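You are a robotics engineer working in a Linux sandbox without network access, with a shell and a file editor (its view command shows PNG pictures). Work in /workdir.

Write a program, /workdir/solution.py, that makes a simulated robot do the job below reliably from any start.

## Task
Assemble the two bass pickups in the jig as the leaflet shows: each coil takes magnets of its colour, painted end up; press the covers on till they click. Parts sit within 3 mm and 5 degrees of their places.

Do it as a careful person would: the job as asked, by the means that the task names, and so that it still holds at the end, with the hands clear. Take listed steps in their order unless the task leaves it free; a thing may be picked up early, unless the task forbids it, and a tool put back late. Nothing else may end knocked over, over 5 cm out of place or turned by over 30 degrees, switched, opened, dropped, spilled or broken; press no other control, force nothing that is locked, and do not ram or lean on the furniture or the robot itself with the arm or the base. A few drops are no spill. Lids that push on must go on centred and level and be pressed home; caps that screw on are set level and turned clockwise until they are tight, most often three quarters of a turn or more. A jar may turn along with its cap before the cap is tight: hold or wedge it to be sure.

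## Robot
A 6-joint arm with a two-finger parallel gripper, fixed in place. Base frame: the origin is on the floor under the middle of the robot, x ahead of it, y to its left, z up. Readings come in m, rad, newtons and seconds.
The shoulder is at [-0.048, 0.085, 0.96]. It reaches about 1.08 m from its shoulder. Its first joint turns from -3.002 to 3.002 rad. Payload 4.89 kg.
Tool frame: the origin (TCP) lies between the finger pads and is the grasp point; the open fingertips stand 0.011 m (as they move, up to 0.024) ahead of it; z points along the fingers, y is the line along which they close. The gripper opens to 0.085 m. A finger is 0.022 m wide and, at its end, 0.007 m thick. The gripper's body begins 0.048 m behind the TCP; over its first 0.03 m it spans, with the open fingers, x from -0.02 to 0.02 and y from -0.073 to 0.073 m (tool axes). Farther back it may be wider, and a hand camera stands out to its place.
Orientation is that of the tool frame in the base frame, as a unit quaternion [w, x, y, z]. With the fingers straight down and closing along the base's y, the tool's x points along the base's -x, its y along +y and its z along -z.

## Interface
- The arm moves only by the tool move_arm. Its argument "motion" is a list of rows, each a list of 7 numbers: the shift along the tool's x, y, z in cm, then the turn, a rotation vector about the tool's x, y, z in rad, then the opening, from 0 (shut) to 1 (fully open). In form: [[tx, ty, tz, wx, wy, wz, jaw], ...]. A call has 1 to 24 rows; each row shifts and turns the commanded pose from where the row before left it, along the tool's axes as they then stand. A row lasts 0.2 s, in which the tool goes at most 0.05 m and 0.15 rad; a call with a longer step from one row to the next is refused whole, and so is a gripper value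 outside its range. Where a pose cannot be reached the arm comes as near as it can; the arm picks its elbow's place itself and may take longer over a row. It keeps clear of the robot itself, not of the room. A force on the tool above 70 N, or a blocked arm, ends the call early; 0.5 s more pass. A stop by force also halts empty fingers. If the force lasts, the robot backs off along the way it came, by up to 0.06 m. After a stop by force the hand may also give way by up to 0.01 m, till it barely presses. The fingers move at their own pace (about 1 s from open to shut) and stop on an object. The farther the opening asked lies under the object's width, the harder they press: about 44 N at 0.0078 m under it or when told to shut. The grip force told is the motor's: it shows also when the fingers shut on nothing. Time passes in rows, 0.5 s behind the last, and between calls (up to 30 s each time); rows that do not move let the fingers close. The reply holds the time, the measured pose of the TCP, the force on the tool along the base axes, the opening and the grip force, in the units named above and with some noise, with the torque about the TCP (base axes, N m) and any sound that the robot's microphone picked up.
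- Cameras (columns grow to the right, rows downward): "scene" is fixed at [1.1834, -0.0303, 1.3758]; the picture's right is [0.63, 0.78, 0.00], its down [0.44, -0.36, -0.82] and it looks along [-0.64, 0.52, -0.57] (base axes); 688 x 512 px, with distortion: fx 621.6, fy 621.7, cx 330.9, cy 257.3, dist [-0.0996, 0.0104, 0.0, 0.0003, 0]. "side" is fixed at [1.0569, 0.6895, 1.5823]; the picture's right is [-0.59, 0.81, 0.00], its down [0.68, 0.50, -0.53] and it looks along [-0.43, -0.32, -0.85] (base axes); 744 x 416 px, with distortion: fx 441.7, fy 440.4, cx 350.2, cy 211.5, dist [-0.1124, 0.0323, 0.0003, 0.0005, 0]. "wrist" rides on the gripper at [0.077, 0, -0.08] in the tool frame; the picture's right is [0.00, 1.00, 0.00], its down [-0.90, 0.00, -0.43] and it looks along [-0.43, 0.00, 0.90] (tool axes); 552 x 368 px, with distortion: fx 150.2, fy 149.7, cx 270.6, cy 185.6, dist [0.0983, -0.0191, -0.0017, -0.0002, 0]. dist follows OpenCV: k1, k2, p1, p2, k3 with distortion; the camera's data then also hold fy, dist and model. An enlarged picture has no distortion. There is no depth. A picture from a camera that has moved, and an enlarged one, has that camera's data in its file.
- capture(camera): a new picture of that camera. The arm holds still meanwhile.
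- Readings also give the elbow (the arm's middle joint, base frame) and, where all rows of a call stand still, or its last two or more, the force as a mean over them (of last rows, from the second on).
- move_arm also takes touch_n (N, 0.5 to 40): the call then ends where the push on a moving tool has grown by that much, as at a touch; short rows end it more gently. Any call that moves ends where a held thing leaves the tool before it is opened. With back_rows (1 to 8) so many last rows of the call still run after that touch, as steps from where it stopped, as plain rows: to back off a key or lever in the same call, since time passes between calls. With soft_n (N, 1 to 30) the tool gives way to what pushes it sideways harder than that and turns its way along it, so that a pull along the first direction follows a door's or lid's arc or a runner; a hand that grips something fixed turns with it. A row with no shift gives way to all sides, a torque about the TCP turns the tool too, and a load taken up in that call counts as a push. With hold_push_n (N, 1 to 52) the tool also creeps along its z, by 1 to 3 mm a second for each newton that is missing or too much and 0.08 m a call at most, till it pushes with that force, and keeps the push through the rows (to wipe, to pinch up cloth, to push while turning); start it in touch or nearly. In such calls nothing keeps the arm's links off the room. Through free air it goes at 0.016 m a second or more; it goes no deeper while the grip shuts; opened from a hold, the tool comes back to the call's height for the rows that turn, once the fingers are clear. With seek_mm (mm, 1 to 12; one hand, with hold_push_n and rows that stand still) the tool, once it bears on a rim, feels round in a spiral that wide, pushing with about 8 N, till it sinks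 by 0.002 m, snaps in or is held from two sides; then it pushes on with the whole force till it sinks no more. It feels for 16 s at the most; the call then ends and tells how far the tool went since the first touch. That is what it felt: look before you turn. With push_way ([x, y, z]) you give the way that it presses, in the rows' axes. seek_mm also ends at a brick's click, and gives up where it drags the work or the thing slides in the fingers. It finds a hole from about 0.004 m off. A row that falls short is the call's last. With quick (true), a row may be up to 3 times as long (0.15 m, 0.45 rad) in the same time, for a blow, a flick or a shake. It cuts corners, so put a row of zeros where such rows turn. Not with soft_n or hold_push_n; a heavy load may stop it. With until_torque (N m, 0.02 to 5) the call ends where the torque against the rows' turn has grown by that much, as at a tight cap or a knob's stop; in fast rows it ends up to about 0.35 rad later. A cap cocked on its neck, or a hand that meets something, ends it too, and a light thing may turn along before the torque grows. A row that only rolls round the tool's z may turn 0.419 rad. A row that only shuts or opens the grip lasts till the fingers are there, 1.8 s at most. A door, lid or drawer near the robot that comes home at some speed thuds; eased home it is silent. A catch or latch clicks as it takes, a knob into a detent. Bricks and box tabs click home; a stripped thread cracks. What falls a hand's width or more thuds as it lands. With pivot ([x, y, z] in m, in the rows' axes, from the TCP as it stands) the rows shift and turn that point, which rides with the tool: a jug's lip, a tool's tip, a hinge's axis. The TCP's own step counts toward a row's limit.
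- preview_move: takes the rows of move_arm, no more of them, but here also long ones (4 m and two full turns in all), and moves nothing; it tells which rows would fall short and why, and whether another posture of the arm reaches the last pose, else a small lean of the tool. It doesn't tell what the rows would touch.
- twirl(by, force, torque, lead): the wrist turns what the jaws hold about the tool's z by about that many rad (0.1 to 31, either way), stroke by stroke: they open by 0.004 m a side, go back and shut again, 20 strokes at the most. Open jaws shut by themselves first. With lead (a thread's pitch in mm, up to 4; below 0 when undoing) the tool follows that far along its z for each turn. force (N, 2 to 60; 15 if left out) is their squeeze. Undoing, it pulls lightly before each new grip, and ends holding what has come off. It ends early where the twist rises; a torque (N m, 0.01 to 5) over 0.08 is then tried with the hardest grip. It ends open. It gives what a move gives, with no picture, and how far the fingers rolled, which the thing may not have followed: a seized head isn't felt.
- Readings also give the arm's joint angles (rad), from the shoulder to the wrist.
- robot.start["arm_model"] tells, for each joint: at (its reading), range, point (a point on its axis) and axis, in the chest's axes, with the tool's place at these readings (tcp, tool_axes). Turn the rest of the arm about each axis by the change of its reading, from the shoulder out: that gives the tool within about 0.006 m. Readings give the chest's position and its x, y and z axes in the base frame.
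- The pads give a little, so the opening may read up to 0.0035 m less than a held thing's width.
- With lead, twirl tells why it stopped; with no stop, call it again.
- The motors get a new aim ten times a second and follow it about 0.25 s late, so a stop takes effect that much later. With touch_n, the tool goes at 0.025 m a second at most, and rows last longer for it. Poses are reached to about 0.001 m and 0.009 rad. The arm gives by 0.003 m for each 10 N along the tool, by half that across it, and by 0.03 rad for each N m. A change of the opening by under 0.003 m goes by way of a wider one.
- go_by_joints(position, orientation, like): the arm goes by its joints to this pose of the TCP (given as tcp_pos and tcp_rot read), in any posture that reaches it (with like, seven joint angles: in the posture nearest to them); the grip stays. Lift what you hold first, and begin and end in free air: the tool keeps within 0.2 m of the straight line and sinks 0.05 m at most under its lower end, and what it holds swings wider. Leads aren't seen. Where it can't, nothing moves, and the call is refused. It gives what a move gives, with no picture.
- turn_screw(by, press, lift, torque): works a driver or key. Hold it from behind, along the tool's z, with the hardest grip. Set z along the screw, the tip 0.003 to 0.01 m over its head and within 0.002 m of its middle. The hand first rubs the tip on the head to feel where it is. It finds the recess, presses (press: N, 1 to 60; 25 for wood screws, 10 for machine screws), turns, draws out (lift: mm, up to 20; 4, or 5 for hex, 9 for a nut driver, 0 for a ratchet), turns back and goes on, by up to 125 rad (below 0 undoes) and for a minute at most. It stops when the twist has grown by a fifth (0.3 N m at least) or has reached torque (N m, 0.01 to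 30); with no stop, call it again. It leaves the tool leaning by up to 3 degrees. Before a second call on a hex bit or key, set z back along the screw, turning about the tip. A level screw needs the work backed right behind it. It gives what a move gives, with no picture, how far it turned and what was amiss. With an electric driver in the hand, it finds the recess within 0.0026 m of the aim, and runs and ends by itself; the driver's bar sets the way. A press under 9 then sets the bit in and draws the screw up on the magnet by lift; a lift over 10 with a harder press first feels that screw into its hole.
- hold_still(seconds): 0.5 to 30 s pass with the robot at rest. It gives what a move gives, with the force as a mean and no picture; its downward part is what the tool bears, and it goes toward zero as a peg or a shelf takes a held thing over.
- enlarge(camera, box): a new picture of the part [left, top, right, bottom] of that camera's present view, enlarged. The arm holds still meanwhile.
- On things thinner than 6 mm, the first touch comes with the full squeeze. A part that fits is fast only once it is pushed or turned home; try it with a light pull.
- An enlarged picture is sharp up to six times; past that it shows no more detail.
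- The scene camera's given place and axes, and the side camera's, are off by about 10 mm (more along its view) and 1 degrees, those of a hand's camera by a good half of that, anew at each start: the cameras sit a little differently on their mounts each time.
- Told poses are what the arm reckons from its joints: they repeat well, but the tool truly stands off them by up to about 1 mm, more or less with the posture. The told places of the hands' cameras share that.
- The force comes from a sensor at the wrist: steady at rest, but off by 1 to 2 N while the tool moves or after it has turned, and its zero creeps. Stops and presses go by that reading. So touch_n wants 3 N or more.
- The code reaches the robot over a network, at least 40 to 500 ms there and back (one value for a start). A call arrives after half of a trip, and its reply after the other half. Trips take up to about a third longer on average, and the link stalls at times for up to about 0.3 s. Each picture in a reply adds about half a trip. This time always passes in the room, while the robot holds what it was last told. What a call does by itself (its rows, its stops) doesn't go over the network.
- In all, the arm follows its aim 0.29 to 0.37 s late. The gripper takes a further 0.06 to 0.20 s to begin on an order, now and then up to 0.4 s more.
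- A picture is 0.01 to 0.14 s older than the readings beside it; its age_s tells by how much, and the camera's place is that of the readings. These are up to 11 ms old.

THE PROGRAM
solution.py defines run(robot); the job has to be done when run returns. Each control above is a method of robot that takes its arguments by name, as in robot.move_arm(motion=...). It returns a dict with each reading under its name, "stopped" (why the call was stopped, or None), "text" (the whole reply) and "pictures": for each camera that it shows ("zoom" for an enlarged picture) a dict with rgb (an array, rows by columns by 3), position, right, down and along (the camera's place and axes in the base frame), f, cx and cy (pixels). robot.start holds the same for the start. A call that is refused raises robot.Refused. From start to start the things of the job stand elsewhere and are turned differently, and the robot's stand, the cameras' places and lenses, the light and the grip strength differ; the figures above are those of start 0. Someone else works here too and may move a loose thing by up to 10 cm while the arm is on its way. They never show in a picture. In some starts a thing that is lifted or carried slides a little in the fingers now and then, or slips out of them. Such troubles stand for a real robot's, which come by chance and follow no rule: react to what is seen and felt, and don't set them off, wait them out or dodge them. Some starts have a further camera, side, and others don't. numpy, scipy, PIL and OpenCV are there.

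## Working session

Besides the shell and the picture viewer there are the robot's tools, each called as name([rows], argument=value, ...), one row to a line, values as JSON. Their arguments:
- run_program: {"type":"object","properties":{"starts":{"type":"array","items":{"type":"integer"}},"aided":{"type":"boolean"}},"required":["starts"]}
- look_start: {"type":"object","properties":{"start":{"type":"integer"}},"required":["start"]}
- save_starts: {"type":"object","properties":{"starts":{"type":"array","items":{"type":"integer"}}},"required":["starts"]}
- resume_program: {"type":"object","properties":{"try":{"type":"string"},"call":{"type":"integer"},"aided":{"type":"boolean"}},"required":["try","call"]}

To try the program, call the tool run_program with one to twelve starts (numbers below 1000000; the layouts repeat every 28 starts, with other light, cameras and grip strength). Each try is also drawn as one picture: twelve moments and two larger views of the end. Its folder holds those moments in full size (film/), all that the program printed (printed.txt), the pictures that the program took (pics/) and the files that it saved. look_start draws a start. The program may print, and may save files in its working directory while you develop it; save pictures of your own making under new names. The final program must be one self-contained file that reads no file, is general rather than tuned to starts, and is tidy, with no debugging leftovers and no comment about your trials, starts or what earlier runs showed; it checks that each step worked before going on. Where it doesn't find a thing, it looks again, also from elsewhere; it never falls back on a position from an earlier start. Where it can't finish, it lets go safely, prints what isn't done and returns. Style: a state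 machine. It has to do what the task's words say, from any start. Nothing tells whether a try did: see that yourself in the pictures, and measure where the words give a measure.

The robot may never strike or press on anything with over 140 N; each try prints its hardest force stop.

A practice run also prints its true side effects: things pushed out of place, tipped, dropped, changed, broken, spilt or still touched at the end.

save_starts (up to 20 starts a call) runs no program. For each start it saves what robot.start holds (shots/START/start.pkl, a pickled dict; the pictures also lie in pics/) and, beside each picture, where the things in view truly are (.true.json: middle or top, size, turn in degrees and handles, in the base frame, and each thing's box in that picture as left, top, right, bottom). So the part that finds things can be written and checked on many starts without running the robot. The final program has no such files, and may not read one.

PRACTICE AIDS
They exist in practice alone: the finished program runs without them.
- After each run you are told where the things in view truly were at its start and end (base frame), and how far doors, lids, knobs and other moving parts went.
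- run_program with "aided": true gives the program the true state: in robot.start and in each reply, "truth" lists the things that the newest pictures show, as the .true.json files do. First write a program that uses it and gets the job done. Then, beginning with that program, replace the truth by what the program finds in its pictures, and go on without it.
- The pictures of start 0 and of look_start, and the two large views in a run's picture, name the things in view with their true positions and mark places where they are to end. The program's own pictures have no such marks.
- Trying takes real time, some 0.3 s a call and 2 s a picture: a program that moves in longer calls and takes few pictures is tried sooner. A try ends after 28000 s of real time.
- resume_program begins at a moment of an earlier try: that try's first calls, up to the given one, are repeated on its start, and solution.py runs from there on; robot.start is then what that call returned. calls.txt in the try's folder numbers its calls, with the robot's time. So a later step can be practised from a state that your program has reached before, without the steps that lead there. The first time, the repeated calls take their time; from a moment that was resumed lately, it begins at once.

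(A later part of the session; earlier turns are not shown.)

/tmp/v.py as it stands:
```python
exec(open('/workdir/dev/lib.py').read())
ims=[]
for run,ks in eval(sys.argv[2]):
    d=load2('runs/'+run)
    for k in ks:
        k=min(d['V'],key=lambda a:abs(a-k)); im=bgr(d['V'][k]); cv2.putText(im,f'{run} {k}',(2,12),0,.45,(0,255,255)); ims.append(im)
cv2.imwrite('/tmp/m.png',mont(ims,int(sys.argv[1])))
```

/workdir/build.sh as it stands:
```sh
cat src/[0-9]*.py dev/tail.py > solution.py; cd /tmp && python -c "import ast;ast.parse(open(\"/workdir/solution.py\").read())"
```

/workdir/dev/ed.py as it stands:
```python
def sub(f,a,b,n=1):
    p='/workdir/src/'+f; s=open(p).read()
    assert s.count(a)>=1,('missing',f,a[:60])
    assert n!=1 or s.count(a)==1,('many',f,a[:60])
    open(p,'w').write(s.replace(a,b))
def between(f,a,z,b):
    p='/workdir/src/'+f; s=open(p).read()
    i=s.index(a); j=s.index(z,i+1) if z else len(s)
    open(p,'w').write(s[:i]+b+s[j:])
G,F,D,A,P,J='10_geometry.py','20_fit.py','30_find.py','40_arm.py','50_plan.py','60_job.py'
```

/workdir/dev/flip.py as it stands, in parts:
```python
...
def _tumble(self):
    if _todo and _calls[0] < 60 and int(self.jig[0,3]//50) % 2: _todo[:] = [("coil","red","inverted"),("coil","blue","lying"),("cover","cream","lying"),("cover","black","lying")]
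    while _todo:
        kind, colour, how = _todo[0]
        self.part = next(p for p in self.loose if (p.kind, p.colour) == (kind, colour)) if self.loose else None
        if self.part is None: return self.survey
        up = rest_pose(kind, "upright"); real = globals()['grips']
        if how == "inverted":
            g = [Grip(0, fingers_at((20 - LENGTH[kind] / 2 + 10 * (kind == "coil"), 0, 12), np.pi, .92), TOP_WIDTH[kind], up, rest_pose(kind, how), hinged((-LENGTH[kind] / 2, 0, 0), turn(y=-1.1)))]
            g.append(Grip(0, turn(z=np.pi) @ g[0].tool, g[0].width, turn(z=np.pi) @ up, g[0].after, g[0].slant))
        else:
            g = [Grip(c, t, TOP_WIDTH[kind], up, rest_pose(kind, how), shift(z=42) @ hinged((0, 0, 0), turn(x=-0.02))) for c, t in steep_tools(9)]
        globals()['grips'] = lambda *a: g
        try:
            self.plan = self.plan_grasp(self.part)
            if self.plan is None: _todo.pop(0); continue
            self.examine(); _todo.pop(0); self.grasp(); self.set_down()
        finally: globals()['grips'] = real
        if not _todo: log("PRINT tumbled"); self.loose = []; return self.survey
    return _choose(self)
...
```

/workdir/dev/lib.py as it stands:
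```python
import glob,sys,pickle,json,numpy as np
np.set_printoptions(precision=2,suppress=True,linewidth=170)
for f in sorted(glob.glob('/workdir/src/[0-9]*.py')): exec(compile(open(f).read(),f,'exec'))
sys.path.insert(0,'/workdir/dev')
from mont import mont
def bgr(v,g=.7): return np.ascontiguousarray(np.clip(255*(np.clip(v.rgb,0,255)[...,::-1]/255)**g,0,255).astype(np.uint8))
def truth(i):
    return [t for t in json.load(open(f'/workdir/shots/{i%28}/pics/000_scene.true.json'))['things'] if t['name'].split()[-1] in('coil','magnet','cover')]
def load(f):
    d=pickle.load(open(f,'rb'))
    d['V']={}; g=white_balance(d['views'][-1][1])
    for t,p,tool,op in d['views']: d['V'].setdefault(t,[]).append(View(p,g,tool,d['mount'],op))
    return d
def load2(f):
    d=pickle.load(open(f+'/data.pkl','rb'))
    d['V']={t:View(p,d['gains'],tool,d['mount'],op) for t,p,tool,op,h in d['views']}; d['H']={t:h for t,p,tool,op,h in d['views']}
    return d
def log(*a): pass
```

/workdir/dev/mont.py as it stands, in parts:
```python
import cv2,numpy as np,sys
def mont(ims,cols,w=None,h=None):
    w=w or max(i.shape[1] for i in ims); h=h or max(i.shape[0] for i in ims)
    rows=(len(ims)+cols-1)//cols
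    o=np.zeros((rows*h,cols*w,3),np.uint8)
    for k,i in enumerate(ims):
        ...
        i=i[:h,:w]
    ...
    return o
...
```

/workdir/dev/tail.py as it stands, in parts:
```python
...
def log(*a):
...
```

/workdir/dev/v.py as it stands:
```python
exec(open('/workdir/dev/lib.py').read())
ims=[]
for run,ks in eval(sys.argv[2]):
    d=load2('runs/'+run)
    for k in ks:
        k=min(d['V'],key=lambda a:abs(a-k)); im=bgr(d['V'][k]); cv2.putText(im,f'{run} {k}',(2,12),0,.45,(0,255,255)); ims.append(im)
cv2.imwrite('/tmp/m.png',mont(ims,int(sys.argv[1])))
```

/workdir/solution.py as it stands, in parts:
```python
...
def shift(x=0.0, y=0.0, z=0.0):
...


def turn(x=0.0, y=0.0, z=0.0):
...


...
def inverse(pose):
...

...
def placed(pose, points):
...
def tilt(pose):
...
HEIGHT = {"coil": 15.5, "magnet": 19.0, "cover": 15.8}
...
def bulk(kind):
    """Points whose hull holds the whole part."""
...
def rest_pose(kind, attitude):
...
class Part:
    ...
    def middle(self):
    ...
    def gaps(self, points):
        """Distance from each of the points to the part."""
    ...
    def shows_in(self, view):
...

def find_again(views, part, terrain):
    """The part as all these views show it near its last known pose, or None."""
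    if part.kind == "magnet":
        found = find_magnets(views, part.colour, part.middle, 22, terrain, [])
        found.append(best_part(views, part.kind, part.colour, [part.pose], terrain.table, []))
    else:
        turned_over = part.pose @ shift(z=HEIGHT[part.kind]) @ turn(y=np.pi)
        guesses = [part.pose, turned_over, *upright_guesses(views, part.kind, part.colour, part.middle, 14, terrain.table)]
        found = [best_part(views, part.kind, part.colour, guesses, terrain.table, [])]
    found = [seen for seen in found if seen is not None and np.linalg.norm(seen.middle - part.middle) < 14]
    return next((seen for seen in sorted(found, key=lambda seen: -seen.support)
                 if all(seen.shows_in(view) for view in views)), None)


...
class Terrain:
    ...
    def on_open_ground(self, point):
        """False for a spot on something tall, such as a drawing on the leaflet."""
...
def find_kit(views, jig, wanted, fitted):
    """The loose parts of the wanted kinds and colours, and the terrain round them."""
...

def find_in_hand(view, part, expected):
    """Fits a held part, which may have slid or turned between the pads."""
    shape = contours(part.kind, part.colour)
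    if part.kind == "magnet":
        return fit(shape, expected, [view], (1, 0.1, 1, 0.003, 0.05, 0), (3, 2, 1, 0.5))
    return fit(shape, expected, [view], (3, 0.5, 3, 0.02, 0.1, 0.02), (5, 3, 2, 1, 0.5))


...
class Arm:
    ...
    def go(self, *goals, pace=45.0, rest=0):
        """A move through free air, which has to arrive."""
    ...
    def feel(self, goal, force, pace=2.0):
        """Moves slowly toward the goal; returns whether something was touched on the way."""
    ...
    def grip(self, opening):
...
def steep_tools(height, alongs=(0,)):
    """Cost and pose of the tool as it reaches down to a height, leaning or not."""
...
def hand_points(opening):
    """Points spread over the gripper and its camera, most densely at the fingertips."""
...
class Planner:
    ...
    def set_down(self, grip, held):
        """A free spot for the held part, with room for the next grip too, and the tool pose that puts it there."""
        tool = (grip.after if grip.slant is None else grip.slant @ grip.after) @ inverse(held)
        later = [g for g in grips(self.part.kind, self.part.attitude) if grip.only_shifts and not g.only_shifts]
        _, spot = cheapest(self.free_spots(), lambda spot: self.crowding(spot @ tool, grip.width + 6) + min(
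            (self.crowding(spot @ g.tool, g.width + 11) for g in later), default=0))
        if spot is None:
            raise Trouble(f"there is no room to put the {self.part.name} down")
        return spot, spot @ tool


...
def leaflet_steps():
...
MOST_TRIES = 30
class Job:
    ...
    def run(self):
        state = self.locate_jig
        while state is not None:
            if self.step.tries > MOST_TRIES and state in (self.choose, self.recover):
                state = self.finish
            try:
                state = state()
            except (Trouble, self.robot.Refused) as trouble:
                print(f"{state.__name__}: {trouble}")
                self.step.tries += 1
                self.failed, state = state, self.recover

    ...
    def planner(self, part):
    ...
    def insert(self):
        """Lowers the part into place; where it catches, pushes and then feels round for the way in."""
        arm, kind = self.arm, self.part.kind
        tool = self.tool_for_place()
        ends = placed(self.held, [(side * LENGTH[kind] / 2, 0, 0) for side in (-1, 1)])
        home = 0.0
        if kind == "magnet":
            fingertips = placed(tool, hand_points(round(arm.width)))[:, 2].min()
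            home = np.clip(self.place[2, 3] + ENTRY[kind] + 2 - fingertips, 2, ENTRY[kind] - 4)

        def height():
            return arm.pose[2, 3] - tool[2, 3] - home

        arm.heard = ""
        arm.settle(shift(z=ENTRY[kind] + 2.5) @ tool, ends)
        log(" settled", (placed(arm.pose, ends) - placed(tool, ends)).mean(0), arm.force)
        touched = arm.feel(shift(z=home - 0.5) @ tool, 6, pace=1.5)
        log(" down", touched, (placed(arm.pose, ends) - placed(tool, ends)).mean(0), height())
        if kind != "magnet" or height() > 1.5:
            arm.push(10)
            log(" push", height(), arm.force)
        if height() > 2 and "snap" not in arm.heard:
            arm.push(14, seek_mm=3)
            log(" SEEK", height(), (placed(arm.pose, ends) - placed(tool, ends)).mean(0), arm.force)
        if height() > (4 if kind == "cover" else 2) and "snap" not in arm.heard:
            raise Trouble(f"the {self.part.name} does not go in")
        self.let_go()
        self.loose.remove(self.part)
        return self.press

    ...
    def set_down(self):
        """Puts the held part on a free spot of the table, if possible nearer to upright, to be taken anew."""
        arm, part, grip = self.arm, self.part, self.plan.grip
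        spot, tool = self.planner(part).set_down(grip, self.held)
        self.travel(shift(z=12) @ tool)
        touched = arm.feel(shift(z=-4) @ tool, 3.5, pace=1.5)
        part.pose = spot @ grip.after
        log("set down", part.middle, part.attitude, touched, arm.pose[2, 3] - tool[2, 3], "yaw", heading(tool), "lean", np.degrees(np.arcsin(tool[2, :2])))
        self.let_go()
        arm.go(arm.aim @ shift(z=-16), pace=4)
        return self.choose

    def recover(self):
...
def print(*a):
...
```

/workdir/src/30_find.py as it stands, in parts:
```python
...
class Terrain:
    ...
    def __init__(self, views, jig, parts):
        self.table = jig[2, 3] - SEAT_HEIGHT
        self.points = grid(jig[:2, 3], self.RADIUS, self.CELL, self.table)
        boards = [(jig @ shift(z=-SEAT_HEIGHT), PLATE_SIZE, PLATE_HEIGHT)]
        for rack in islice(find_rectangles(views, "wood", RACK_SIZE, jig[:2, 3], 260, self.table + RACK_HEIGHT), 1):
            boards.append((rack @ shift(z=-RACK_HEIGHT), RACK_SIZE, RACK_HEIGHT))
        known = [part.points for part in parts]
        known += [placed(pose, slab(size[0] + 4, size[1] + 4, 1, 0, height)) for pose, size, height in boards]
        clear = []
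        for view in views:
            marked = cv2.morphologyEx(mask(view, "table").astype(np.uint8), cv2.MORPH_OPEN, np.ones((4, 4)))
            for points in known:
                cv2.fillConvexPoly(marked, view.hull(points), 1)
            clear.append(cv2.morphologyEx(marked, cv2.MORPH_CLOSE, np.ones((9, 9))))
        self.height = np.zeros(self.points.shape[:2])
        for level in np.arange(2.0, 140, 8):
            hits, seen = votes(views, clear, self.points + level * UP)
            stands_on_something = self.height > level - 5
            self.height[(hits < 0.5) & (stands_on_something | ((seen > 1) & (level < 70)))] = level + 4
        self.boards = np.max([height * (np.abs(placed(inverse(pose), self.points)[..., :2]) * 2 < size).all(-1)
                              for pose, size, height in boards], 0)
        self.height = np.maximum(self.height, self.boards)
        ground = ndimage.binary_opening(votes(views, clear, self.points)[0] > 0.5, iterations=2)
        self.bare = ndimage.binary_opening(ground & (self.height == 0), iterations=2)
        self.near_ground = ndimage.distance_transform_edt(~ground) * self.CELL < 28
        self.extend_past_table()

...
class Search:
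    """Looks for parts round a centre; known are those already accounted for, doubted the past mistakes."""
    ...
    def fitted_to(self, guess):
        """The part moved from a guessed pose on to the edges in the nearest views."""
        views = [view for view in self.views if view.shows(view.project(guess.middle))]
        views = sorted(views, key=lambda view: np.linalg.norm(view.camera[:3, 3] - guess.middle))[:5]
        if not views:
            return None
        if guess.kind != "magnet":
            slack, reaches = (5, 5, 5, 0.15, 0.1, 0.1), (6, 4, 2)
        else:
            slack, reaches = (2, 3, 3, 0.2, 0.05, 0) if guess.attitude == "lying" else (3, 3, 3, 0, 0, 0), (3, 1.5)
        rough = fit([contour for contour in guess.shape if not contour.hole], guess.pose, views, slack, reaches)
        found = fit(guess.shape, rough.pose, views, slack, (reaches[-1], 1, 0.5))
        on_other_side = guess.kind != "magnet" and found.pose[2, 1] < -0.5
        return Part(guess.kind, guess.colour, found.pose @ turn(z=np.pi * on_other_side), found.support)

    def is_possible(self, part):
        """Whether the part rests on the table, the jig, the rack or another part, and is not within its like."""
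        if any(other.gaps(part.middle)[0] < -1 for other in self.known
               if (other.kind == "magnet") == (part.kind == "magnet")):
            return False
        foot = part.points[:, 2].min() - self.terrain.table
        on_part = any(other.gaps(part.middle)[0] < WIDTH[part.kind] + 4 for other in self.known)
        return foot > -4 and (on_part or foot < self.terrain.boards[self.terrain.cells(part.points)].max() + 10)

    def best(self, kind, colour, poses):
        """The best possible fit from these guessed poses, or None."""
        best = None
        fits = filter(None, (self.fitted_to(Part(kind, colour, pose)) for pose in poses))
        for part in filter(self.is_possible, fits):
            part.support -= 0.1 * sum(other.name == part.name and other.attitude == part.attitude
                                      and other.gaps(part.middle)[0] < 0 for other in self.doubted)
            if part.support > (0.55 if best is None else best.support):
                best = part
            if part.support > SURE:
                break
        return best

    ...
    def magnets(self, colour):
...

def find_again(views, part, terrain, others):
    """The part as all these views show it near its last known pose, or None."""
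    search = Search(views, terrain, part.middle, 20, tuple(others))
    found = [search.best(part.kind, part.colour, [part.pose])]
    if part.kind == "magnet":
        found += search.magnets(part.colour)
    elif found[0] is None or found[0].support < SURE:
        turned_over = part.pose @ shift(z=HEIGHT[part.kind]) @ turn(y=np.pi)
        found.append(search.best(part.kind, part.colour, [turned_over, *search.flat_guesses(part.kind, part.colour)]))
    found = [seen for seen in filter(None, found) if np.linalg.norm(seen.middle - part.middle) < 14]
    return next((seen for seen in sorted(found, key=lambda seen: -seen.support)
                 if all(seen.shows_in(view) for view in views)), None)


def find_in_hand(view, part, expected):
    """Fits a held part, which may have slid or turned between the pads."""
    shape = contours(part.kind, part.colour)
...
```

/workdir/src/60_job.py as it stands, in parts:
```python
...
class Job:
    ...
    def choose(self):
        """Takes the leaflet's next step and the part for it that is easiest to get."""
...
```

View /tmp/m.png

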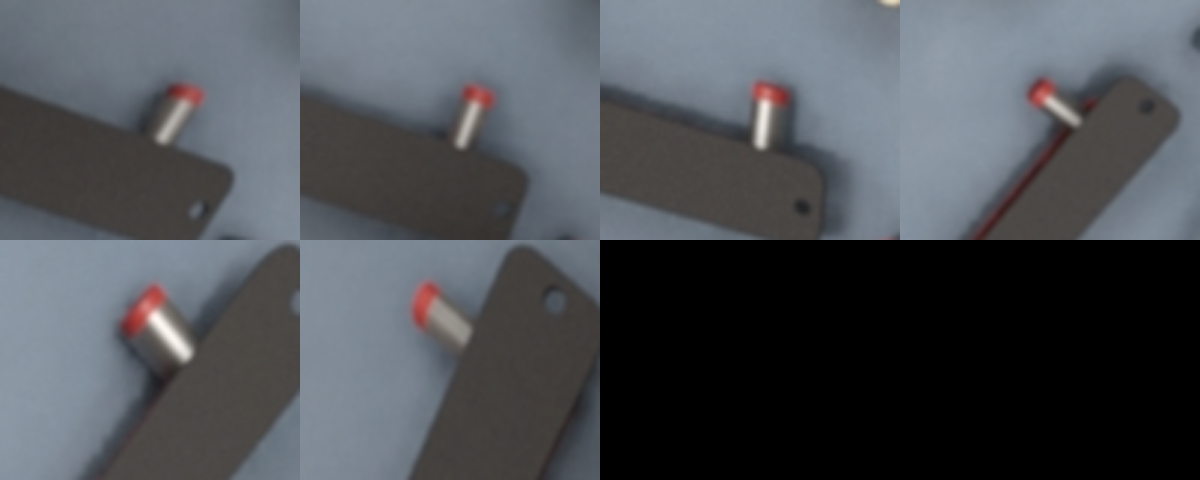

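```bash
cd /workdir && python - <<'E'
import sys; sys.path.insert(0,'dev')
from ed import *
sub(D,'* self.CELL < 28','* self.CELL < 23')
sub(D,'''        if not views:
            return None
''','''        if len(views) < 2:
            return None
''')
sub(D,'''        if any(other.gaps(part.middle)[0] < -1 for other in self.known
               if (other.kind == "magnet") == (part.kind == "magnet")):
            return False
''','''        alike = [other for other in self.known if (other.kind == "magnet") == (part.kind == "magnet")]
        if any(other.gaps(part.middle)[0] < -1 for other in alike) or not self.terrain.on_open_ground(part.middle):
            return False
''')
E
python dev/bench.py | grep -E "MISS|EXTRA"; cat > /tmp/t18.py <<'E'
exec(open('/workdir/dev/lib.py').read())
import time
d=load2('/workdir/runs/012_start18'); ks=sorted(d['V']); jig=d['jig']
st=leaflet_steps()
for call,cnt in [(129,6),(165,6),(201,6),(237,6),(273,6),(309,6),(183,15)]:
    V=[d['V'][k] for k in ks if k<=call][-cnt:]
    t0=time.time(); L,T=find_kit(V,jig,sorted({(s.kind,s.colour) for s in st[1:]}),[Part('coil','blue',jig@st[0].place)],[])
    print(round(time.time()-t0,1),len(L),[f'{p.name} {p.middle.round()} {p.support:.2f} {np.degrees(tilt(p.pose)):.0f}' for p in L if p.attitude!='upright'])
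E
python /tmp/t18.py; sh build.sh; cat dev/flip.py >> solution.py
```

```text
012_start18 6 3.7s {'coil': 0.93, 'magnet': 0.98, 'cover': 0.9} MISS [('red pole magnet', [749.0, 650.0, 750.0])]  
012_start27 6 3.8s {'coil': 1.0, 'magnet': 0.93, 'lying': 0.88, 'cover': 0.99}   EXTRA ['blue magnet [452. 524. 747.] 0.61 upright']
015_start1 6 4.8s {'coil': 1.0, 'magnet': 0.94, 'cover': 1.0}   EXTRA ['red magnet [793. 492. 758.] 0.67 inverted']
015_start7 6 4.2s {'coil': 0.92, 'magnet': 0.91, 'cover': 0.99}   EXTRA ['red magnet [764. 447. 750.] 0.69 inverted']
015_start8 6 3.5s {'coil': 0.99, 'magnet': 1.0, 'cover': 0.99} MISS [('blue pole magnet', [748.0, 643.0, 750.0])]  
6.3 12 ['red coil [634. 382. 746.] 0.86 180', 'blue magnet [558. 540. 762.] 0.59 180', 'red magnet [598. 371. 745.] 0.65 90']
15.0 12 ['red coil [634. 381. 747.] 0.86 175', 'blue magnet [558. 541. 764.] 0.56 180', 'red magnet [591. 372. 745.] 0.72 91']
5.8 11 ['red coil [634. 381. 746.] 0.87 179', 'red magnet [597. 371. 744.] 0.78 91']
12.8 12 ['red coil [634. 382. 746.] 0.85 175', 'blue magnet [558. 542. 763.] 0.56 180', 'red magnet [591. 373. 745.] 0.72 91']
16.9 11 ['red coil [634. 381. 746.] 0.85 174', 'red magnet [591. 372. 746.] 0.71 91']
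5.9 11 ['red coil [634. 382. 746.] 0.85 176', 'red magnet [597. 371. 744.] 0.79 91']
27.8 11 ['red coil [634. 381. 746.] 0.85 178', 'red magnet [597. 371. 744.] 0.75 90']
```

run_program(starts=[5,7], aided=true)

```text
start 5: the program ran to its end; ended at 167 s after 91 calls; force stops 0; side effects: none; picture: runs/018_start5/film.png
truly, at the start (base frame, m): red pickup coil middle [0.485, 0.424, 0.748], turned 98.0 degrees; red pole magnet middle [0.655, 0.196, 0.75], turned -117.0 degrees; red pole magnet middle [0.782, 0.284, 0.75], turned 178.0 degrees; red pole magnet middle [0.553, 0.221, 0.75], turned -117.0 degrees; red pole magnet middle [0.638, 0.25, 0.75], turned 59.0 degrees; blue pickup coil middle [0.414, 0.482, 0.748], turned 91.0 degrees; blue pole magnet middle [0.73, 0.554, 0.75], turned 118.0 degrees; blue pole magnet middle [0.684, 0.501, 0.75], turned 92.0 degrees; blue pole magnet middle [0.827, 0.342, 0.75], turned 152.0 degrees; blue pole magnet middle [0.587, 0.289, 0.75], turned -164.0 degrees; black pickup cover middle [0.448, 0.281, 0.748], turned 1.0 degrees; cream pickup cover middle [0.717, 0.261, 0.748], turned 50.0 degrees; spare gear wheel middle [0.805, 0.235, 0.744], turned 180.0 degrees
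truly, at the end (base frame, m): red pickup coil middle [0.485, 0.424, 0.748], turned 98.0 degrees; red pole magnet middle [0.655, 0.196, 0.75], turned -117.0 degrees; red pole magnet middle [0.782, 0.284, 0.75], turned 178.0 degrees; red pole magnet middle [0.553, 0.221, 0.75], turned -117.0 degrees; red pole magnet middle [0.638, 0.25, 0.75], turned 59.0 degrees; blue pickup coil middle [0.42, 0.514, 0.748], turned 89.0 degrees; blue pole magnet middle [0.73, 0.554, 0.75], turned 118.0 degrees; blue pole magnet middle [0.684, 0.501, 0.75], turned 92.0 degrees; blue pole magnet middle [0.827, 0.342, 0.75], turned 152.0 degrees; blue pole magnet middle [0.587, 0.289, 0.75], turned -164.0 degrees; black pickup cover middle [0.448, 0.281, 0.748], turned 1.0 degrees; cream pickup cover middle [0.717, 0.261, 0.748], turned 50.0 degrees; magnet rack middle [0.76, 0.405, 0.744], turned 0.0 degrees; leaflet middle [0.664, 0.675, 0.873], turned -1.0 degrees; spare gear wheel middle [0.805, 0.235, 0.744], turned 180.0 degrees; scrap tray middle [0.91, 0.435, 0.754], turned 0.0 degrees

start 7: the program ran to its end; ended at 170 s after 91 calls; force stops 0; side effects: none; picture: runs/018_start7/film.png
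truly, at the start (base frame, m): red pickup coil middle [0.292, 0.464, 0.748], turned 122.0 degrees; red pole magnet middle [0.608, 0.26, 0.75], turned 121.0 degrees; red pole magnet middle [0.434, 0.544, 0.75], turned 138.0 degrees; red pole magnet middle [0.674, 0.383, 0.75], turned 132.0 degrees; red pole magnet middle [0.531, 0.361, 0.75], turned 173.0 degrees; blue pickup coil middle [0.374, 0.312, 0.748], turned 16.0 degrees; blue pole magnet middle [0.536, 0.559, 0.75], turned 55.0 degrees; blue pole magnet middle [0.652, 0.574, 0.75], turned 77.0 degrees; blue pole magnet middle [0.736, 0.588, 0.75], turned 91.0 degrees; blue pole magnet middle [0.617, 0.311, 0.75], turned -13.0 degrees; black pickup cover middle [0.266, 0.312, 0.748], turned -73.0 degrees; cream pickup cover middle [0.519, 0.27, 0.748], turned -51.0 degrees; leaflet middle [0.469, 0.712, 0.873], turned -1.0 degrees
truly, at the end (base frame, m): red pickup coil middle [0.3, 0.504, 0.748], turned 90.0 degrees; red pole magnet middle [0.608, 0.26, 0.75], turned 121.0 degrees; red pole magnet middle [0.434, 0.544, 0.75], turned 138.0 degrees; red pole magnet middle [0.674, 0.383, 0.75], turned 132.0 degrees; red pole magnet middle [0.531, 0.361, 0.75], turned 173.0 degrees; blue pickup coil middle [0.374, 0.312, 0.748], turned 16.0 degrees; blue pole magnet middle [0.536, 0.559, 0.75], turned 55.0 degrees; blue pole magnet middle [0.652, 0.574, 0.75], turned 77.0 degrees; blue pole magnet middle [0.736, 0.588, 0.75], turned 91.0 degrees; blue pole magnet middle [0.617, 0.311, 0.75], turned -13.0 degrees; black pickup cover middle [0.266, 0.312, 0.748], turned -73.0 degrees; cream pickup cover middle [0.519, 0.27, 0.748], turned -51.0 degrees; magnet rack middle [0.61, 0.455, 0.744], turned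 0.0 degrees; spare gear wheel middle [0.655, 0.285, 0.744], turned 180.0 degrees; leaflet middle [0.469, 0.712, 0.873], turned -1.0 degrees; thumb nut middle [0.779, 0.293, 0.818], turned 180.0 degrees
```

```bash
cd /workdir && tail -n 32 runs/018_start5/log.txt | cut -c1-220
```

```text
[58] PRINT _tumble: there is no room to put the red coil down
[59] PRINT set_down: there is no room to put the red coil down
[60] PRINT set_down: there is no room to put the red coil down
[61] PRINT set_down: there is no room to put the red coil down
[62] PRINT set_down: there is no room to put the red coil down
[63] PRINT set_down: there is no room to put the red coil down
[64] PRINT set_down: there is no room to put the red coil down
[65] PRINT set_down: there is no room to put the red coil down
[66] PRINT set_down: there is no room to put the red coil down
[67] PRINT set_down: there is no room to put the red coil down
[68] PRINT set_down: there is no room to put the red coil down
[69] PRINT set_down: there is no room to put the red coil down
[70] PRINT set_down: there is no room to put the red coil down
[71] PRINT set_down: there is no room to put the red coil down
[72] PRINT set_down: there is no room to put the red coil down
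[73] PRINT set_down: there is no room to put the red coil down
[74] PRINT set_down: there is no room to put the red coil down
[75] PRINT set_down: there is no room to put the red coil down
[76] PRINT set_down: there is no room to put the red coil down
[77] PRINT set_down: there is no room to put the red coil down
[78] PRINT set_down: there is no room to put the red coil down
[79] PRINT set_down: there is no room to put the red coil down
[80] PRINT set_down: there is no room to put the red coil down
[81] PRINT set_down: there is no room to put the red coil down
[82] PRINT set_down: there is no room to put the red coil down
[83] PRINT set_down: there is no room to put the red coil down
[84] PRINT set_down: there is no room to put the red coil down
[85] PRINT set_down: there is no room to put the red coil down
[86] PRINT set_down: there is no room to put the red coil down
[87] PRINT set_down: there is no room to put the red coil down
[88] PRINT set_down: there is no room to put the red coil down
[91] PRINT Not fitted: blue coil, red coil, blue magnet, blue magnet, blue magnet, blue magnet, red magnet, red magnet, red magnet, red magnet, cream cover, black cover
```

```bash
cd /workdir && head -n 22 runs/018_start5/log.txt | cut -c1-220; ls runs/018_start5/film
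```

```text
[26] cal 12 [614.65 404.75 760.33] 0.67 0.28 [ 80.91   7.12 -81.47]
[38] survey 6 blue coil [413 482 747] 1.00 1; red coil [485 423 748] 1.00 1; black cover [448 280 748] 0.93 1; cream cover [716 261 749] 0.91 2; blue magnet [587 289 749] 1.00 0; blue magnet [730 554 750] 1.00 0; blue ma
[43]   shows 1.00
[43]   shows 0.99
[43] examine [0.32 0.23 0.64] foot -0.11 tilt 0.00 0.99
[46] grasp 20.80 20.60 [ 0.   0.  -0.2] held [ 6.83 -0.   52.7 ]
[49] set down [419.65 479.75 748.08] inverted False -4.32 yaw 1.57 lean [-64.24   0.  ]
[55]   shows 1.00
[55]   shows 0.93
[55] examine [-0.51  0.11  0.1 ] foot -0.32 tilt 0.01 0.95
[58] grasp 20.80 17.30 [0.  0.1 0.4] held [ 0.12  0.   33.47]
[58] PRINT _tumble: there is no room to put the red coil down
[59] PRINT set_down: there is no room to put the red coil down
[60] PRINT set_down: there is no room to put the red coil down
[61] PRINT set_down: there is no room to put the red coil down
[62] PRINT set_down: there is no room to put the red coil down
[63] PRINT set_down: there is no room to put the red coil down
[64] PRINT set_down: there is no room to put the red coil down
[65] PRINT set_down: there is no room to put the red coil down
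[66] PRINT set_down: there is no room to put the red coil down
[67] PRINT set_down: there is no room to put the red coil down
[68] PRINT set_down: there is no room to put the red coil down
00_0s.png
01_8s.png
02_29s.png
03_43s.png
04_53s.png
05_71s.png
06_90s.png
07_102s.png
08_114s.png
09_128s.png
10_153s.png
11_167s.png
```

View /workdir/runs/018_start5/film.png

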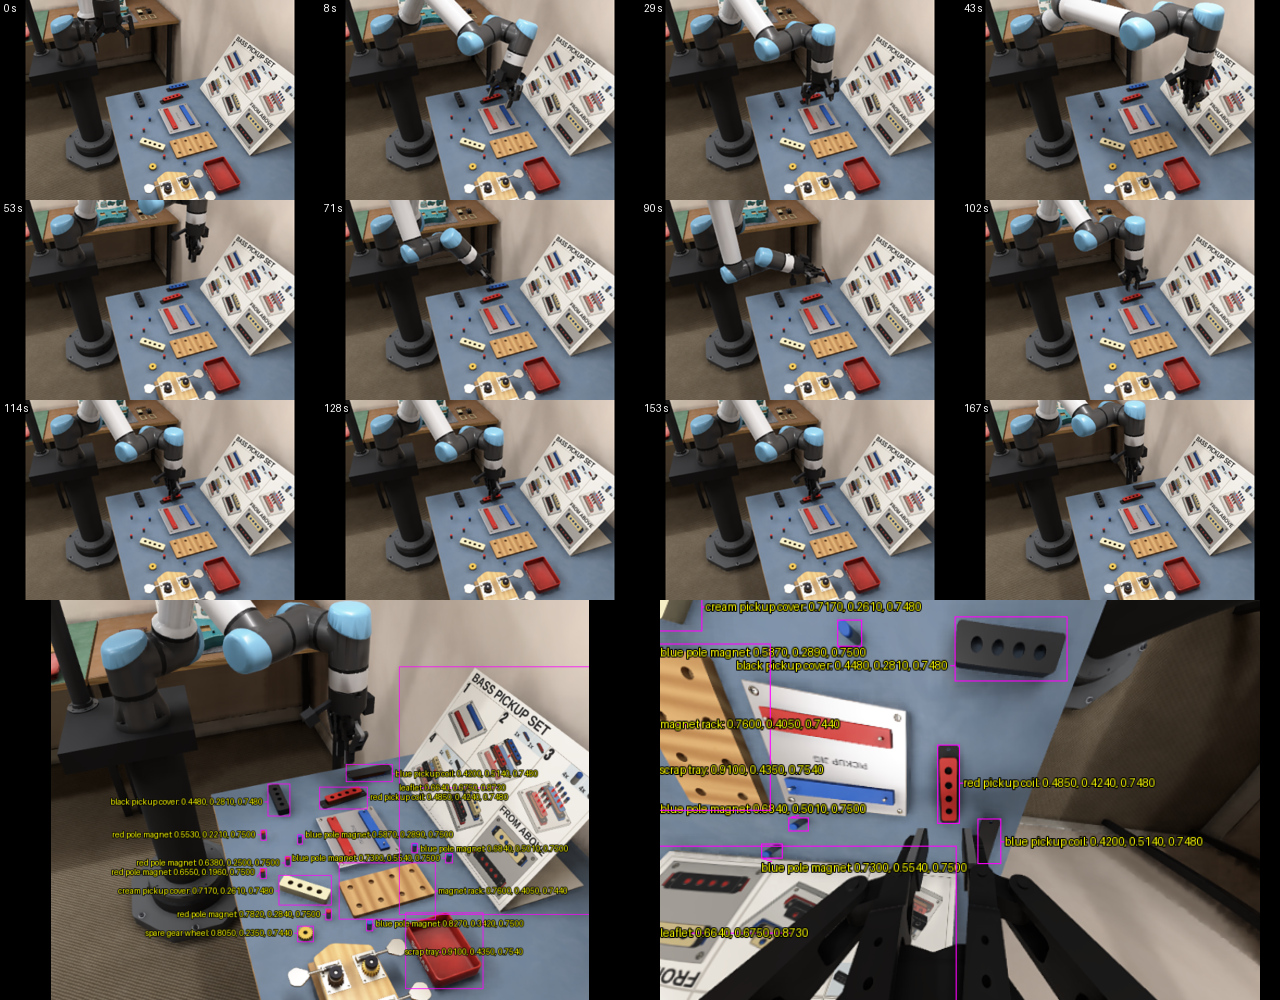

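```bash
cd /workdir && sed -i 's/shift(z=42) @ hinged((0, 0, 0), turn(x=-0.02))/shift(z=22) @ turn(x=-0.36)/' dev/flip.py && python - <<'E'
exec(open('/workdir/dev/lib.py').read())
for kind in ('coil','cover'):
    up=rest_pose(kind,'upright'); ly=rest_pose(kind,'lying')
    c,t=min(steep_tools(9),key=lambda x:x[0])
    tool=shift(z=22)@turn(x=-0.36)@ly@inverse(up)@t
    print(np.degrees(tilt(tool)),placed(tool,hand_points(30))[:,2].min(), placed(shift(z=22)@turn(x=-0.36)@ly,bulk(kind))[:,2].min())
E
sh build.sh; cat dev/flip.py >> solution.py
```

```text
110.62648062470964 0.7592956967946165 19.269874692118055
110.62648062470964 0.3788906735160751 19.21703355712679
```

run_program(starts=[5,7], aided=true)

```text
start 5: the program ran to its end; ended at 799 s after 349 calls; force stops 0; side effects: none; picture: runs/019_start5/film.png
truly, at the start (base frame, m): red pickup coil middle [0.485, 0.424, 0.748], turned 98.0 degrees; red pole magnet middle [0.655, 0.196, 0.75], turned -117.0 degrees; red pole magnet middle [0.782, 0.284, 0.75], turned 178.0 degrees; red pole magnet middle [0.553, 0.221, 0.75], turned -117.0 degrees; red pole magnet middle [0.638, 0.25, 0.75], turned 59.0 degrees; blue pickup coil middle [0.414, 0.482, 0.748], turned 91.0 degrees; blue pole magnet middle [0.73, 0.554, 0.75], turned 118.0 degrees; blue pole magnet middle [0.684, 0.501, 0.75], turned 92.0 degrees; blue pole magnet middle [0.827, 0.342, 0.75], turned 152.0 degrees; blue pole magnet middle [0.587, 0.289, 0.75], turned -164.0 degrees; black pickup cover middle [0.448, 0.281, 0.748], turned 1.0 degrees; cream pickup cover middle [0.717, 0.261, 0.748], turned 50.0 degrees; spare gear wheel middle [0.805, 0.235, 0.744], turned 180.0 degrees
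truly, at the end (base frame, m): red pickup coil middle [0.465, 0.223, 0.748], turned -1.0 degrees; red pole magnet middle [0.655, 0.196, 0.75], turned -117.0 degrees; red pole magnet middle [0.782, 0.284, 0.75], turned 178.0 degrees; red pole magnet middle [0.553, 0.221, 0.75], turned -117.0 degrees; red pole magnet middle [0.638, 0.25, 0.75], turned 59.0 degrees; blue pickup coil middle [0.633, 0.441, 0.773], turned 180.0 degrees; blue pole magnet middle [0.73, 0.554, 0.75], turned 118.0 degrees; blue pole magnet middle [0.684, 0.501, 0.75], turned 92.0 degrees; blue pole magnet middle [0.827, 0.342, 0.75], turned 152.0 degrees; blue pole magnet middle [0.587, 0.289, 0.75], turned -164.0 degrees; black pickup cover middle [0.462, 0.286, 0.748], turned 165.0 degrees; cream pickup cover middle [0.703, 0.256, 0.748], turned -60.0 degrees; magnet rack middle [0.76, 0.405, 0.744], turned 0.0 degrees; leaflet middle [0.661, 0.685, 0.873], turned 1.0 degrees; spare gear wheel middle [0.805, 0.235, 0.744], turned 180.0 degrees; scrap tray middle [0.91, 0.435, 0.754], turned 0.0 degrees

start 7: the program ran to its end; ended at 816 s after 367 calls; force stops 0; side effects: none; picture: runs/019_start7/film.png
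truly, at the start (base frame, m): red pickup coil middle [0.292, 0.464, 0.748], turned 122.0 degrees; red pole magnet middle [0.608, 0.26, 0.75], turned 121.0 degrees; red pole magnet middle [0.434, 0.544, 0.75], turned 138.0 degrees; red pole magnet middle [0.674, 0.383, 0.75], turned 132.0 degrees; red pole magnet middle [0.531, 0.361, 0.75], turned 173.0 degrees; blue pickup coil middle [0.374, 0.312, 0.748], turned 16.0 degrees; blue pole magnet middle [0.536, 0.559, 0.75], turned 55.0 degrees; blue pole magnet middle [0.652, 0.574, 0.75], turned 77.0 degrees; blue pole magnet middle [0.736, 0.588, 0.75], turned 91.0 degrees; blue pole magnet middle [0.617, 0.311, 0.75], turned -13.0 degrees; black pickup cover middle [0.266, 0.312, 0.748], turned -73.0 degrees; cream pickup cover middle [0.519, 0.27, 0.748], turned -51.0 degrees; leaflet middle [0.469, 0.712, 0.873], turned -1.0 degrees
truly, at the end (base frame, m): red pickup coil middle [0.484, 0.419, 0.773], turned -180.0 degrees; red pole magnet middle [0.608, 0.26, 0.75], turned 121.0 degrees; red pole magnet middle [0.434, 0.544, 0.75], turned 138.0 degrees; red pole magnet middle [0.674, 0.383, 0.75], turned 132.0 degrees; red pole magnet middle [0.531, 0.361, 0.75], turned 173.0 degrees; blue pickup coil middle [0.465, 0.491, 0.768], turned -180.0 degrees; blue pole magnet middle [0.536, 0.559, 0.75], turned 55.0 degrees; blue pole magnet middle [0.652, 0.574, 0.75], turned 77.0 degrees; blue pole magnet middle [0.736, 0.588, 0.75], turned 91.0 degrees; blue pole magnet middle [0.617, 0.311, 0.75], turned -13.0 degrees; black pickup cover middle [0.309, 0.327, 0.748], turned 43.0 degrees; cream pickup cover middle [0.517, 0.264, 0.748], turned 30.0 degrees; magnet rack middle [0.61, 0.455, 0.744], turned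 0.0 degrees; spare gear wheel middle [0.655, 0.285, 0.744], turned 180.0 degrees; leaflet middle [0.469, 0.712, 0.873], turned -1.0 degrees; thumb nut middle [0.779, 0.347, 0.818], turned 180.0 degrees
```

```bash
cd /workdir && cat > dev/rep.sh <<'E'
for d in runs/$1_start*; do echo "== $d"; grep -E "PRINT|SLIDE|heard|SEEK|REVIEW|set down|early|Error|File|choose.*(lying|inverted)" $d/log.txt | grep -v "{'heard': 'snap'}" | cut -c1-${2:-170} | awk '{k=$0; sub(/^\[[0-9]+\] /,"",k); if(k!=p) print; p=k}' | head -${3:-40}; done
E
sh dev/rep.sh 019
```

```text
== runs/019_start5
[49] set down [419.59 479.76 748.02] inverted False -4.55 yaw 1.57 lean [-64.17   0.  ]
[61] set down [464.59 209.76 753.77] lying False -4.21 yaw -0.00 lean [ 0.06 69.37]
[75] set down [704.59 254.76 748.17] inverted True 0.55 yaw -1.05 lean [-64.18   0.  ]
[89] set down [464.59 284.76 748.17] inverted True -0.31 yaw -0.26 lean [-64.1   0. ]
[91] PRINT tumbled
[104] choose blue coil [799.61 593.56 754.9 ] cost 338.35 yaw 3.12 lean [ 8.76 -4.99] inverted True 38.00
[108] PRINT examine: the blue coil is not where it was
[142] choose blue coil [418.74 515.05 747.27] cost 33.30 yaw 1.60 lean [0.24 1.52] inverted True 38.00
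[153] set down [434.59 479.76 748.02] inverted True 0.11 yaw -1.57 lean [-0.  0.]
[155] choose blue coil [434.59 479.76 748.02] cost 0.00 yaw -1.57 lean [52.71  0.  ] inverted False 38.00
[166] set down [434.59 479.76 748.02] upright True 0.24 yaw 1.57 lean [-64.41   0.  ]
[177] PRINT carry: the blue coil is not seen in the fingers
[181] set down [434.59 479.76 748.02] upright True 0.27 yaw -1.57 lean [0. 0.]
[192] PRINT carry: the blue coil is not seen in the fingers
[195] set down [434.59 479.76 748.02] upright True -0.28 yaw -1.57 lean [ 0. -0.]
[206] PRINT carry: the blue coil is not seen in the fingers
[209] set down [434.59 479.76 748.02] upright True 0.15 yaw -1.57 lean [-0.24  0.  ]
[220] PRINT carry: the blue coil is not seen in the fingers
[223] set down [434.59 479.76 748.02] upright True -0.23 yaw -1.57 lean [-0.16  0.  ]
[234] PRINT carry: the blue coil is not seen in the fingers
[237] set down [434.59 479.76 748.02] upright True -0.02 yaw -1.57 lean [-0.16 -0.  ]
[248] PRINT carry: the blue coil is not seen in the fingers
[251] set down [434.59 479.76 748.02] upright True 0.24 yaw -1.57 lean [0. 0.]
[262] PRINT carry: the blue coil is not seen in the fingers
[265] set down [434.59 479.76 748.02] upright True 0.05 yaw -1.57 lean [-0.16  0.  ]
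[276] PRINT carry: the blue coil is not seen in the fingers
[279] set down [434.59 479.76 748.02] upright True 0.19 yaw -1.57 lean [0. 0.]
[290] PRINT carry: the blue coil is not seen in the fingers
[293] set down [434.59 479.76 748.02] upright True 0.34 yaw -1.57 lean [0. 0.]
[304] PRINT carry: the blue coil is not seen in the fingers
[307] set down [434.59 479.76 748.02] upright True 0.15 yaw -1.57 lean [-0.08 -0.  ]
[318] PRINT carry: the blue coil is not seen in the fingers
[321] set down [434.59 479.76 748.02] upright True 0.10 yaw -1.57 lean [ 0. -0.]
[332] PRINT carry: the blue coil is not seen in the fingers
[335] set down [434.59 479.76 748.02] upright True 0.24 yaw -1.57 lean [-0.08 -0.  ]
[346] PRINT carry: the blue coil is not seen in the fingers
[349] PRINT Not fitted: blue coil, red coil, blue magnet, blue magnet, blue magnet, blue magnet, red magnet, red magnet, red magnet, red magnet, cream cover, black cover
== runs/019_start7
[49] set down [300.08 470.03 747.44] inverted False -4.38 yaw 1.57 lean [-64.25   0.  ]
[63] set down [390.08 305.03 753.19] lying False -3.88 yaw -2.62 lean [ 0.   69.37]
[77] set down [510.08 275.03 752.84] lying False -4.08 yaw 0.52 lean [ -0.   -69.37]
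[92] set down [300.08 335.03 752.84] lying False -4.50 yaw -2.36 lean [-0.07 69.37]
[94] PRINT tumbled
[134] choose red coil [296.72 502.64 746.14] cost 23.06 yaw 1.51 lean [-0.23  2.39] inverted True 38.00
[144] set down [300.08 485.03 747.44] inverted True 0.12 yaw -1.57 lean [-0.01  0.  ]
[146] choose red coil [300.08 485.03 747.44] cost 0.00 yaw -1.57 lean [52.71  0.  ] inverted False 38.00
[157] set down [300.08 485.03 747.44] upright True 0.85 yaw 1.57 lean [-64.2   0. ]
[168] PRINT carry: the red coil is not seen in the fingers
[171] set down [300.08 485.03 747.44] upright True 0.01 yaw -1.57 lean [0.08 0.  ]
[182] PRINT carry: the red coil is not seen in the fingers
[185] set down [300.08 485.03 747.44] upright True 0.20 yaw -1.57 lean [0.16 0.  ]
[196] PRINT carry: the red coil is not seen in the fingers
[199] set down [300.08 485.03 747.44] upright True 0.10 yaw -1.57 lean [0.16 0.  ]
[210] PRINT carry: the red coil is not seen in the fingers
[213] set down [300.08 485.03 747.44] upright True -0.69 yaw -1.57 lean [0. 0.]
[224] PRINT carry: the red coil is not seen in the fingers
[227] set down [300.08 485.03 747.44] upright True 0.54 yaw -1.57 lean [-0.24 -0.  ]
[238] PRINT carry: the red coil is not seen in the fingers
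[241] set down [300.08 485.03 747.44] upright True 0.37 yaw -1.57 lean [-0.08 -0.  ]
[252] PRINT carry: the red coil is not seen in the fingers
[255] set down [300.08 485.03 747.44] upright True 0.26 yaw -1.57 lean [-0.16  0.  ]
[266] PRINT carry: the red coil is not seen in the fingers
[269] set down [300.08 485.03 747.44] upright True -0.05 yaw -1.57 lean [-0.08 -0.  ]
[280] PRINT carry: the red coil is not seen in the fingers
[283] set down [300.08 485.03 747.44] upright True -0.15 yaw -1.57 lean [-0.  0.]
[294] PRINT carry: the red coil is not seen in the fingers
[297] set down [300.08 485.03 747.44] upright True -0.13 yaw -1.57 lean [-0.16 -0.  ]
[308] PRINT carry: the red coil is not seen in the fingers
[311] set down [300.08 485.03 747.44] upright True 0.45 yaw -1.57 lean [0. 0.]
[322] PRINT carry: the red coil is not seen in the fingers
[325] set down [300.08 485.03 747.44] upright True 0.41 yaw -1.57 lean [-0.16  0.  ]
[336] PRINT carry: the red coil is not seen in the fingers
[339] set down [300.08 485.03 747.44] upright True 0.07 yaw -1.57 lean [ 0.08 -0.  ]
[350] PRINT carry: the red coil is not seen in the fingers
[353] set down [300.08 485.03 747.44] upright True 0.44 yaw -1.57 lean [0.08 0.  ]
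[364] PRINT carry: the red coil is not seen in the fingers
[367] PRINT Not fitted: red coil, blue magnet, blue magnet, blue magnet, blue magnet, red magnet, red magnet, red magnet, red magnet, cream cover, black cover
```

```bash
cd /workdir && sed -n '/^\[103\]/,/^\[192\]/p' runs/019_start5/log.txt | grep -v review | cut -c1-260; grep survey runs/019_start7/log.txt | cut -c1-200
```

```text
[38] survey 6 blue coil [374 312 747] 1.00 0; red coil [292 464 748] 1.00 0; black cover [266 312 747] 1.00 2; cream cover [519 270 748] 1.00 0; blue magnet [536 559 749] 0.98 0; blue magnet [737 588 
[109] survey 6 blue coil [400 291 747] 1.00 1; black cover [309 327 747] 0.95 2; cream cover [517 265 748] 0.95 2; red coil [297 503 746] 0.95 178; blue magnet [536 560 749] 0.94 0; blue magnet [618 3
```

```bash
cd /workdir && cat > dev/span.sh <<'E'
awk -v a=$2 -v b=$3 '{n=substr($1,2)+0} n>=a&&n<=b' runs/$1/log.txt | grep -v "  review" | cut -c1-${4:-240}
E
sh dev/span.sh 019_start5 92 192; python dev/v.py 3 "[('019_start5',[170,172,177])]" 2>&1 | tail -1
```

```text
[104] survey 6 red coil [464 223 748] 1.00 0; blue coil [800 594 755] 0.85 175; black cover [787 584 783] 0.86 173; cream cover [703 257 749] 0.96 178; blue magnet [730 553 750] 1.00 0; blue magnet [684 501 750] 1.00 0; blue magnet [587 289
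[104] choose blue coil [799.61 593.56 754.9 ] cost 338.35 yaw 3.12 lean [ 8.76 -4.99] inverted True 38.00
[108] PRINT examine: the blue coil is not where it was
[124] survey 6 red coil [464 223 749] 0.99 0; blue coil [612 440 765] 0.60 98; black cover [461 285 749] 0.63 178; cream cover [702 256 749] 0.93 178; blue magnet [684 501 750] 1.00 0; blue magnet [587 289 750] 1.00 0; blue magnet [730 553 
[142] survey 15 red coil [464 223 749] 0.99 1; blue coil [419 515 747] 0.81 178; black cover [461 285 747] 0.75 173; cream cover [703 256 749] 0.95 179; blue magnet [826 342 750] 1.00 0; blue magnet [587 289 750] 1.00 0; blue magnet [730 55
[142] choose blue coil [418.74 515.05 747.27] cost 33.30 yaw 1.60 lean [0.24 1.52] inverted True 38.00
[147]   shows 1.00
[147]   shows 1.00
[147] examine [ 0.06 -0.05  0.55] foot -0.51 tilt 3.13 1.00
[150] grasp 26.80 20.90 [-0.1  0.3  0.1] held [-0.07  0.   13.43]
[153] set down [434.59 479.76 748.02] inverted True 0.11 yaw -1.57 lean [-0.  0.]
[155] choose blue coil [434.59 479.76 748.02] cost 0.00 yaw -1.57 lean [52.71  0.  ] inverted False 38.00
[160]   shows 0.99
[160]   shows 1.00
[160] examine [-0.41 -0.08  0.08] foot -0.21 tilt 3.14 1.00
[163] grasp 26.80 20.80 [0.2 0.7 0.3] held [25.68 -0.   50.32]
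[166] set down [434.59 479.76 748.02] upright True 0.24 yaw 1.57 lean [-64.41   0.  ]
[168] choose blue coil [434.59 479.76 748.02] cost 0.00 yaw 1.57 lean [0. 0.] upright False 32.00
[172]   shows 0.61
[172]   shows 0.64
[172] examine [ 0.38 -3.59  0.17] foot 0.07 tilt 0.01 0.63
[175] grasp 20.80 21.00 [ 0.  -0.3 -0.2] held [-0.47  0.   28.86]
[177]  inhand [ 0.59 -0.26 -0.5 ] [0.49 0.27 0.25] 0.34 20.80
[177] PRINT carry: the blue coil is not seen in the fingers
[181] set down [434.59 479.76 748.02] upright True 0.27 yaw -1.57 lean [0. 0.]
[183] choose blue coil [434.59 479.76 748.02] cost 0.00 yaw -1.57 lean [0. 0.] upright False 32.00
[187]   shows 0.61
[187]   shows 0.65
[187] examine [ 0.5  -0.37 -0.18] foot -0.38 tilt 0.01 0.64
[190] grasp 20.80 16.80 [0.  0.  0.1] held [-0.03  0.   28.81]
[192]  inhand [ 0.26 -0.27 -0.48] [0.71 0.26 0.18] 0.36 20.80
[192] PRINT carry: the blue coil is not seen in the fingers
```

```bash
cd /workdir && python - <<'E'
import sys; sys.path.insert(0,'dev')
from ed import *
sub(D,'''            part.support -= 0.1 * sum(''','''            part.support -= 0.5 * np.mean(~self.terrain.on_open_ground(part.points))
            part.support -= 0.1 * sum(''')
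between(D,'def find_again','def find_in_hand','''def find_again(views, part, terrain, others):
    """The part as all these views show it near its last known pose, or None."""
    search = Search(views, terrain, part.middle, 20, tuple(others))
    if part.kind == "magnet":
        found = [search.best(part.kind, part.colour, [part.pose]), *search.magnets(part.colour)]
    else:
        found = [search.best(part.kind, part.colour, (pose @ shift(x) for x in sorted(range(-50, 51, 10), key=abs)))
                 for pose in (part.pose, part.pose @ shift(z=HEIGHT[part.kind]) @ turn(y=np.pi))]
    log("  again", [(p.attitude, round(p.support, 2)) for p in found if p])
    seen = max(filter(None, found), key=lambda seen: seen.support, default=None)
    if seen is None or np.linalg.norm(seen.middle - part.middle) > 14:
        return None
    return seen if all(seen.shows_in(view) for view in views) else None


''')
sub(J,'''            if self.step.tries > MOST_TRIES and state in (self.choose, self.recover):
''','''            if self.step.tries > MOST_TRIES + 3 * self.holding and state in (self.choose, self.recover):
''')
sub(J,'''        touched = arm.feel(shift(z=-4) @ tool, 3.5, pace=1.5)
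        part.pose = spot @ grip.after
        log("set down", part.middle, part.attitude, touched, ''','''        arm.feel(shift(z=-6) @ tool, 3.5, pace=1.5)
        log("set down", part.name, part.attitude, (tool @ self.held)[:3, 3], ''')
sub(J,'spot, tool = self.planner(part).set_down','tool = self.planner(part).set_down')
sub(P,'return spot, spot @ tool','return spot @ tool')
sub(P,'"""A free spot for the held part, with room for the next grip too, and the tool pose that puts it there."""','"""The tool pose that puts the held part on a free spot, with room for the next grip too."""')
sub(J,'''        arm.go(arm.aim @ shift(z=-16), pace=4)
        return self.choose''','''        arm.go(arm.aim @ shift(z=-16), pace=4)
        self.loose = []
        return self.choose''')
sub(J,'touched = arm.feel(shift(z=home','arm.feel(shift(z=home')
sub(J,'log(" down", touched,','log(" down", bool(arm.reading["stopped"]),')
E
sh build.sh; cat dev/flip.py >> solution.py
```

```text
(no output)
```

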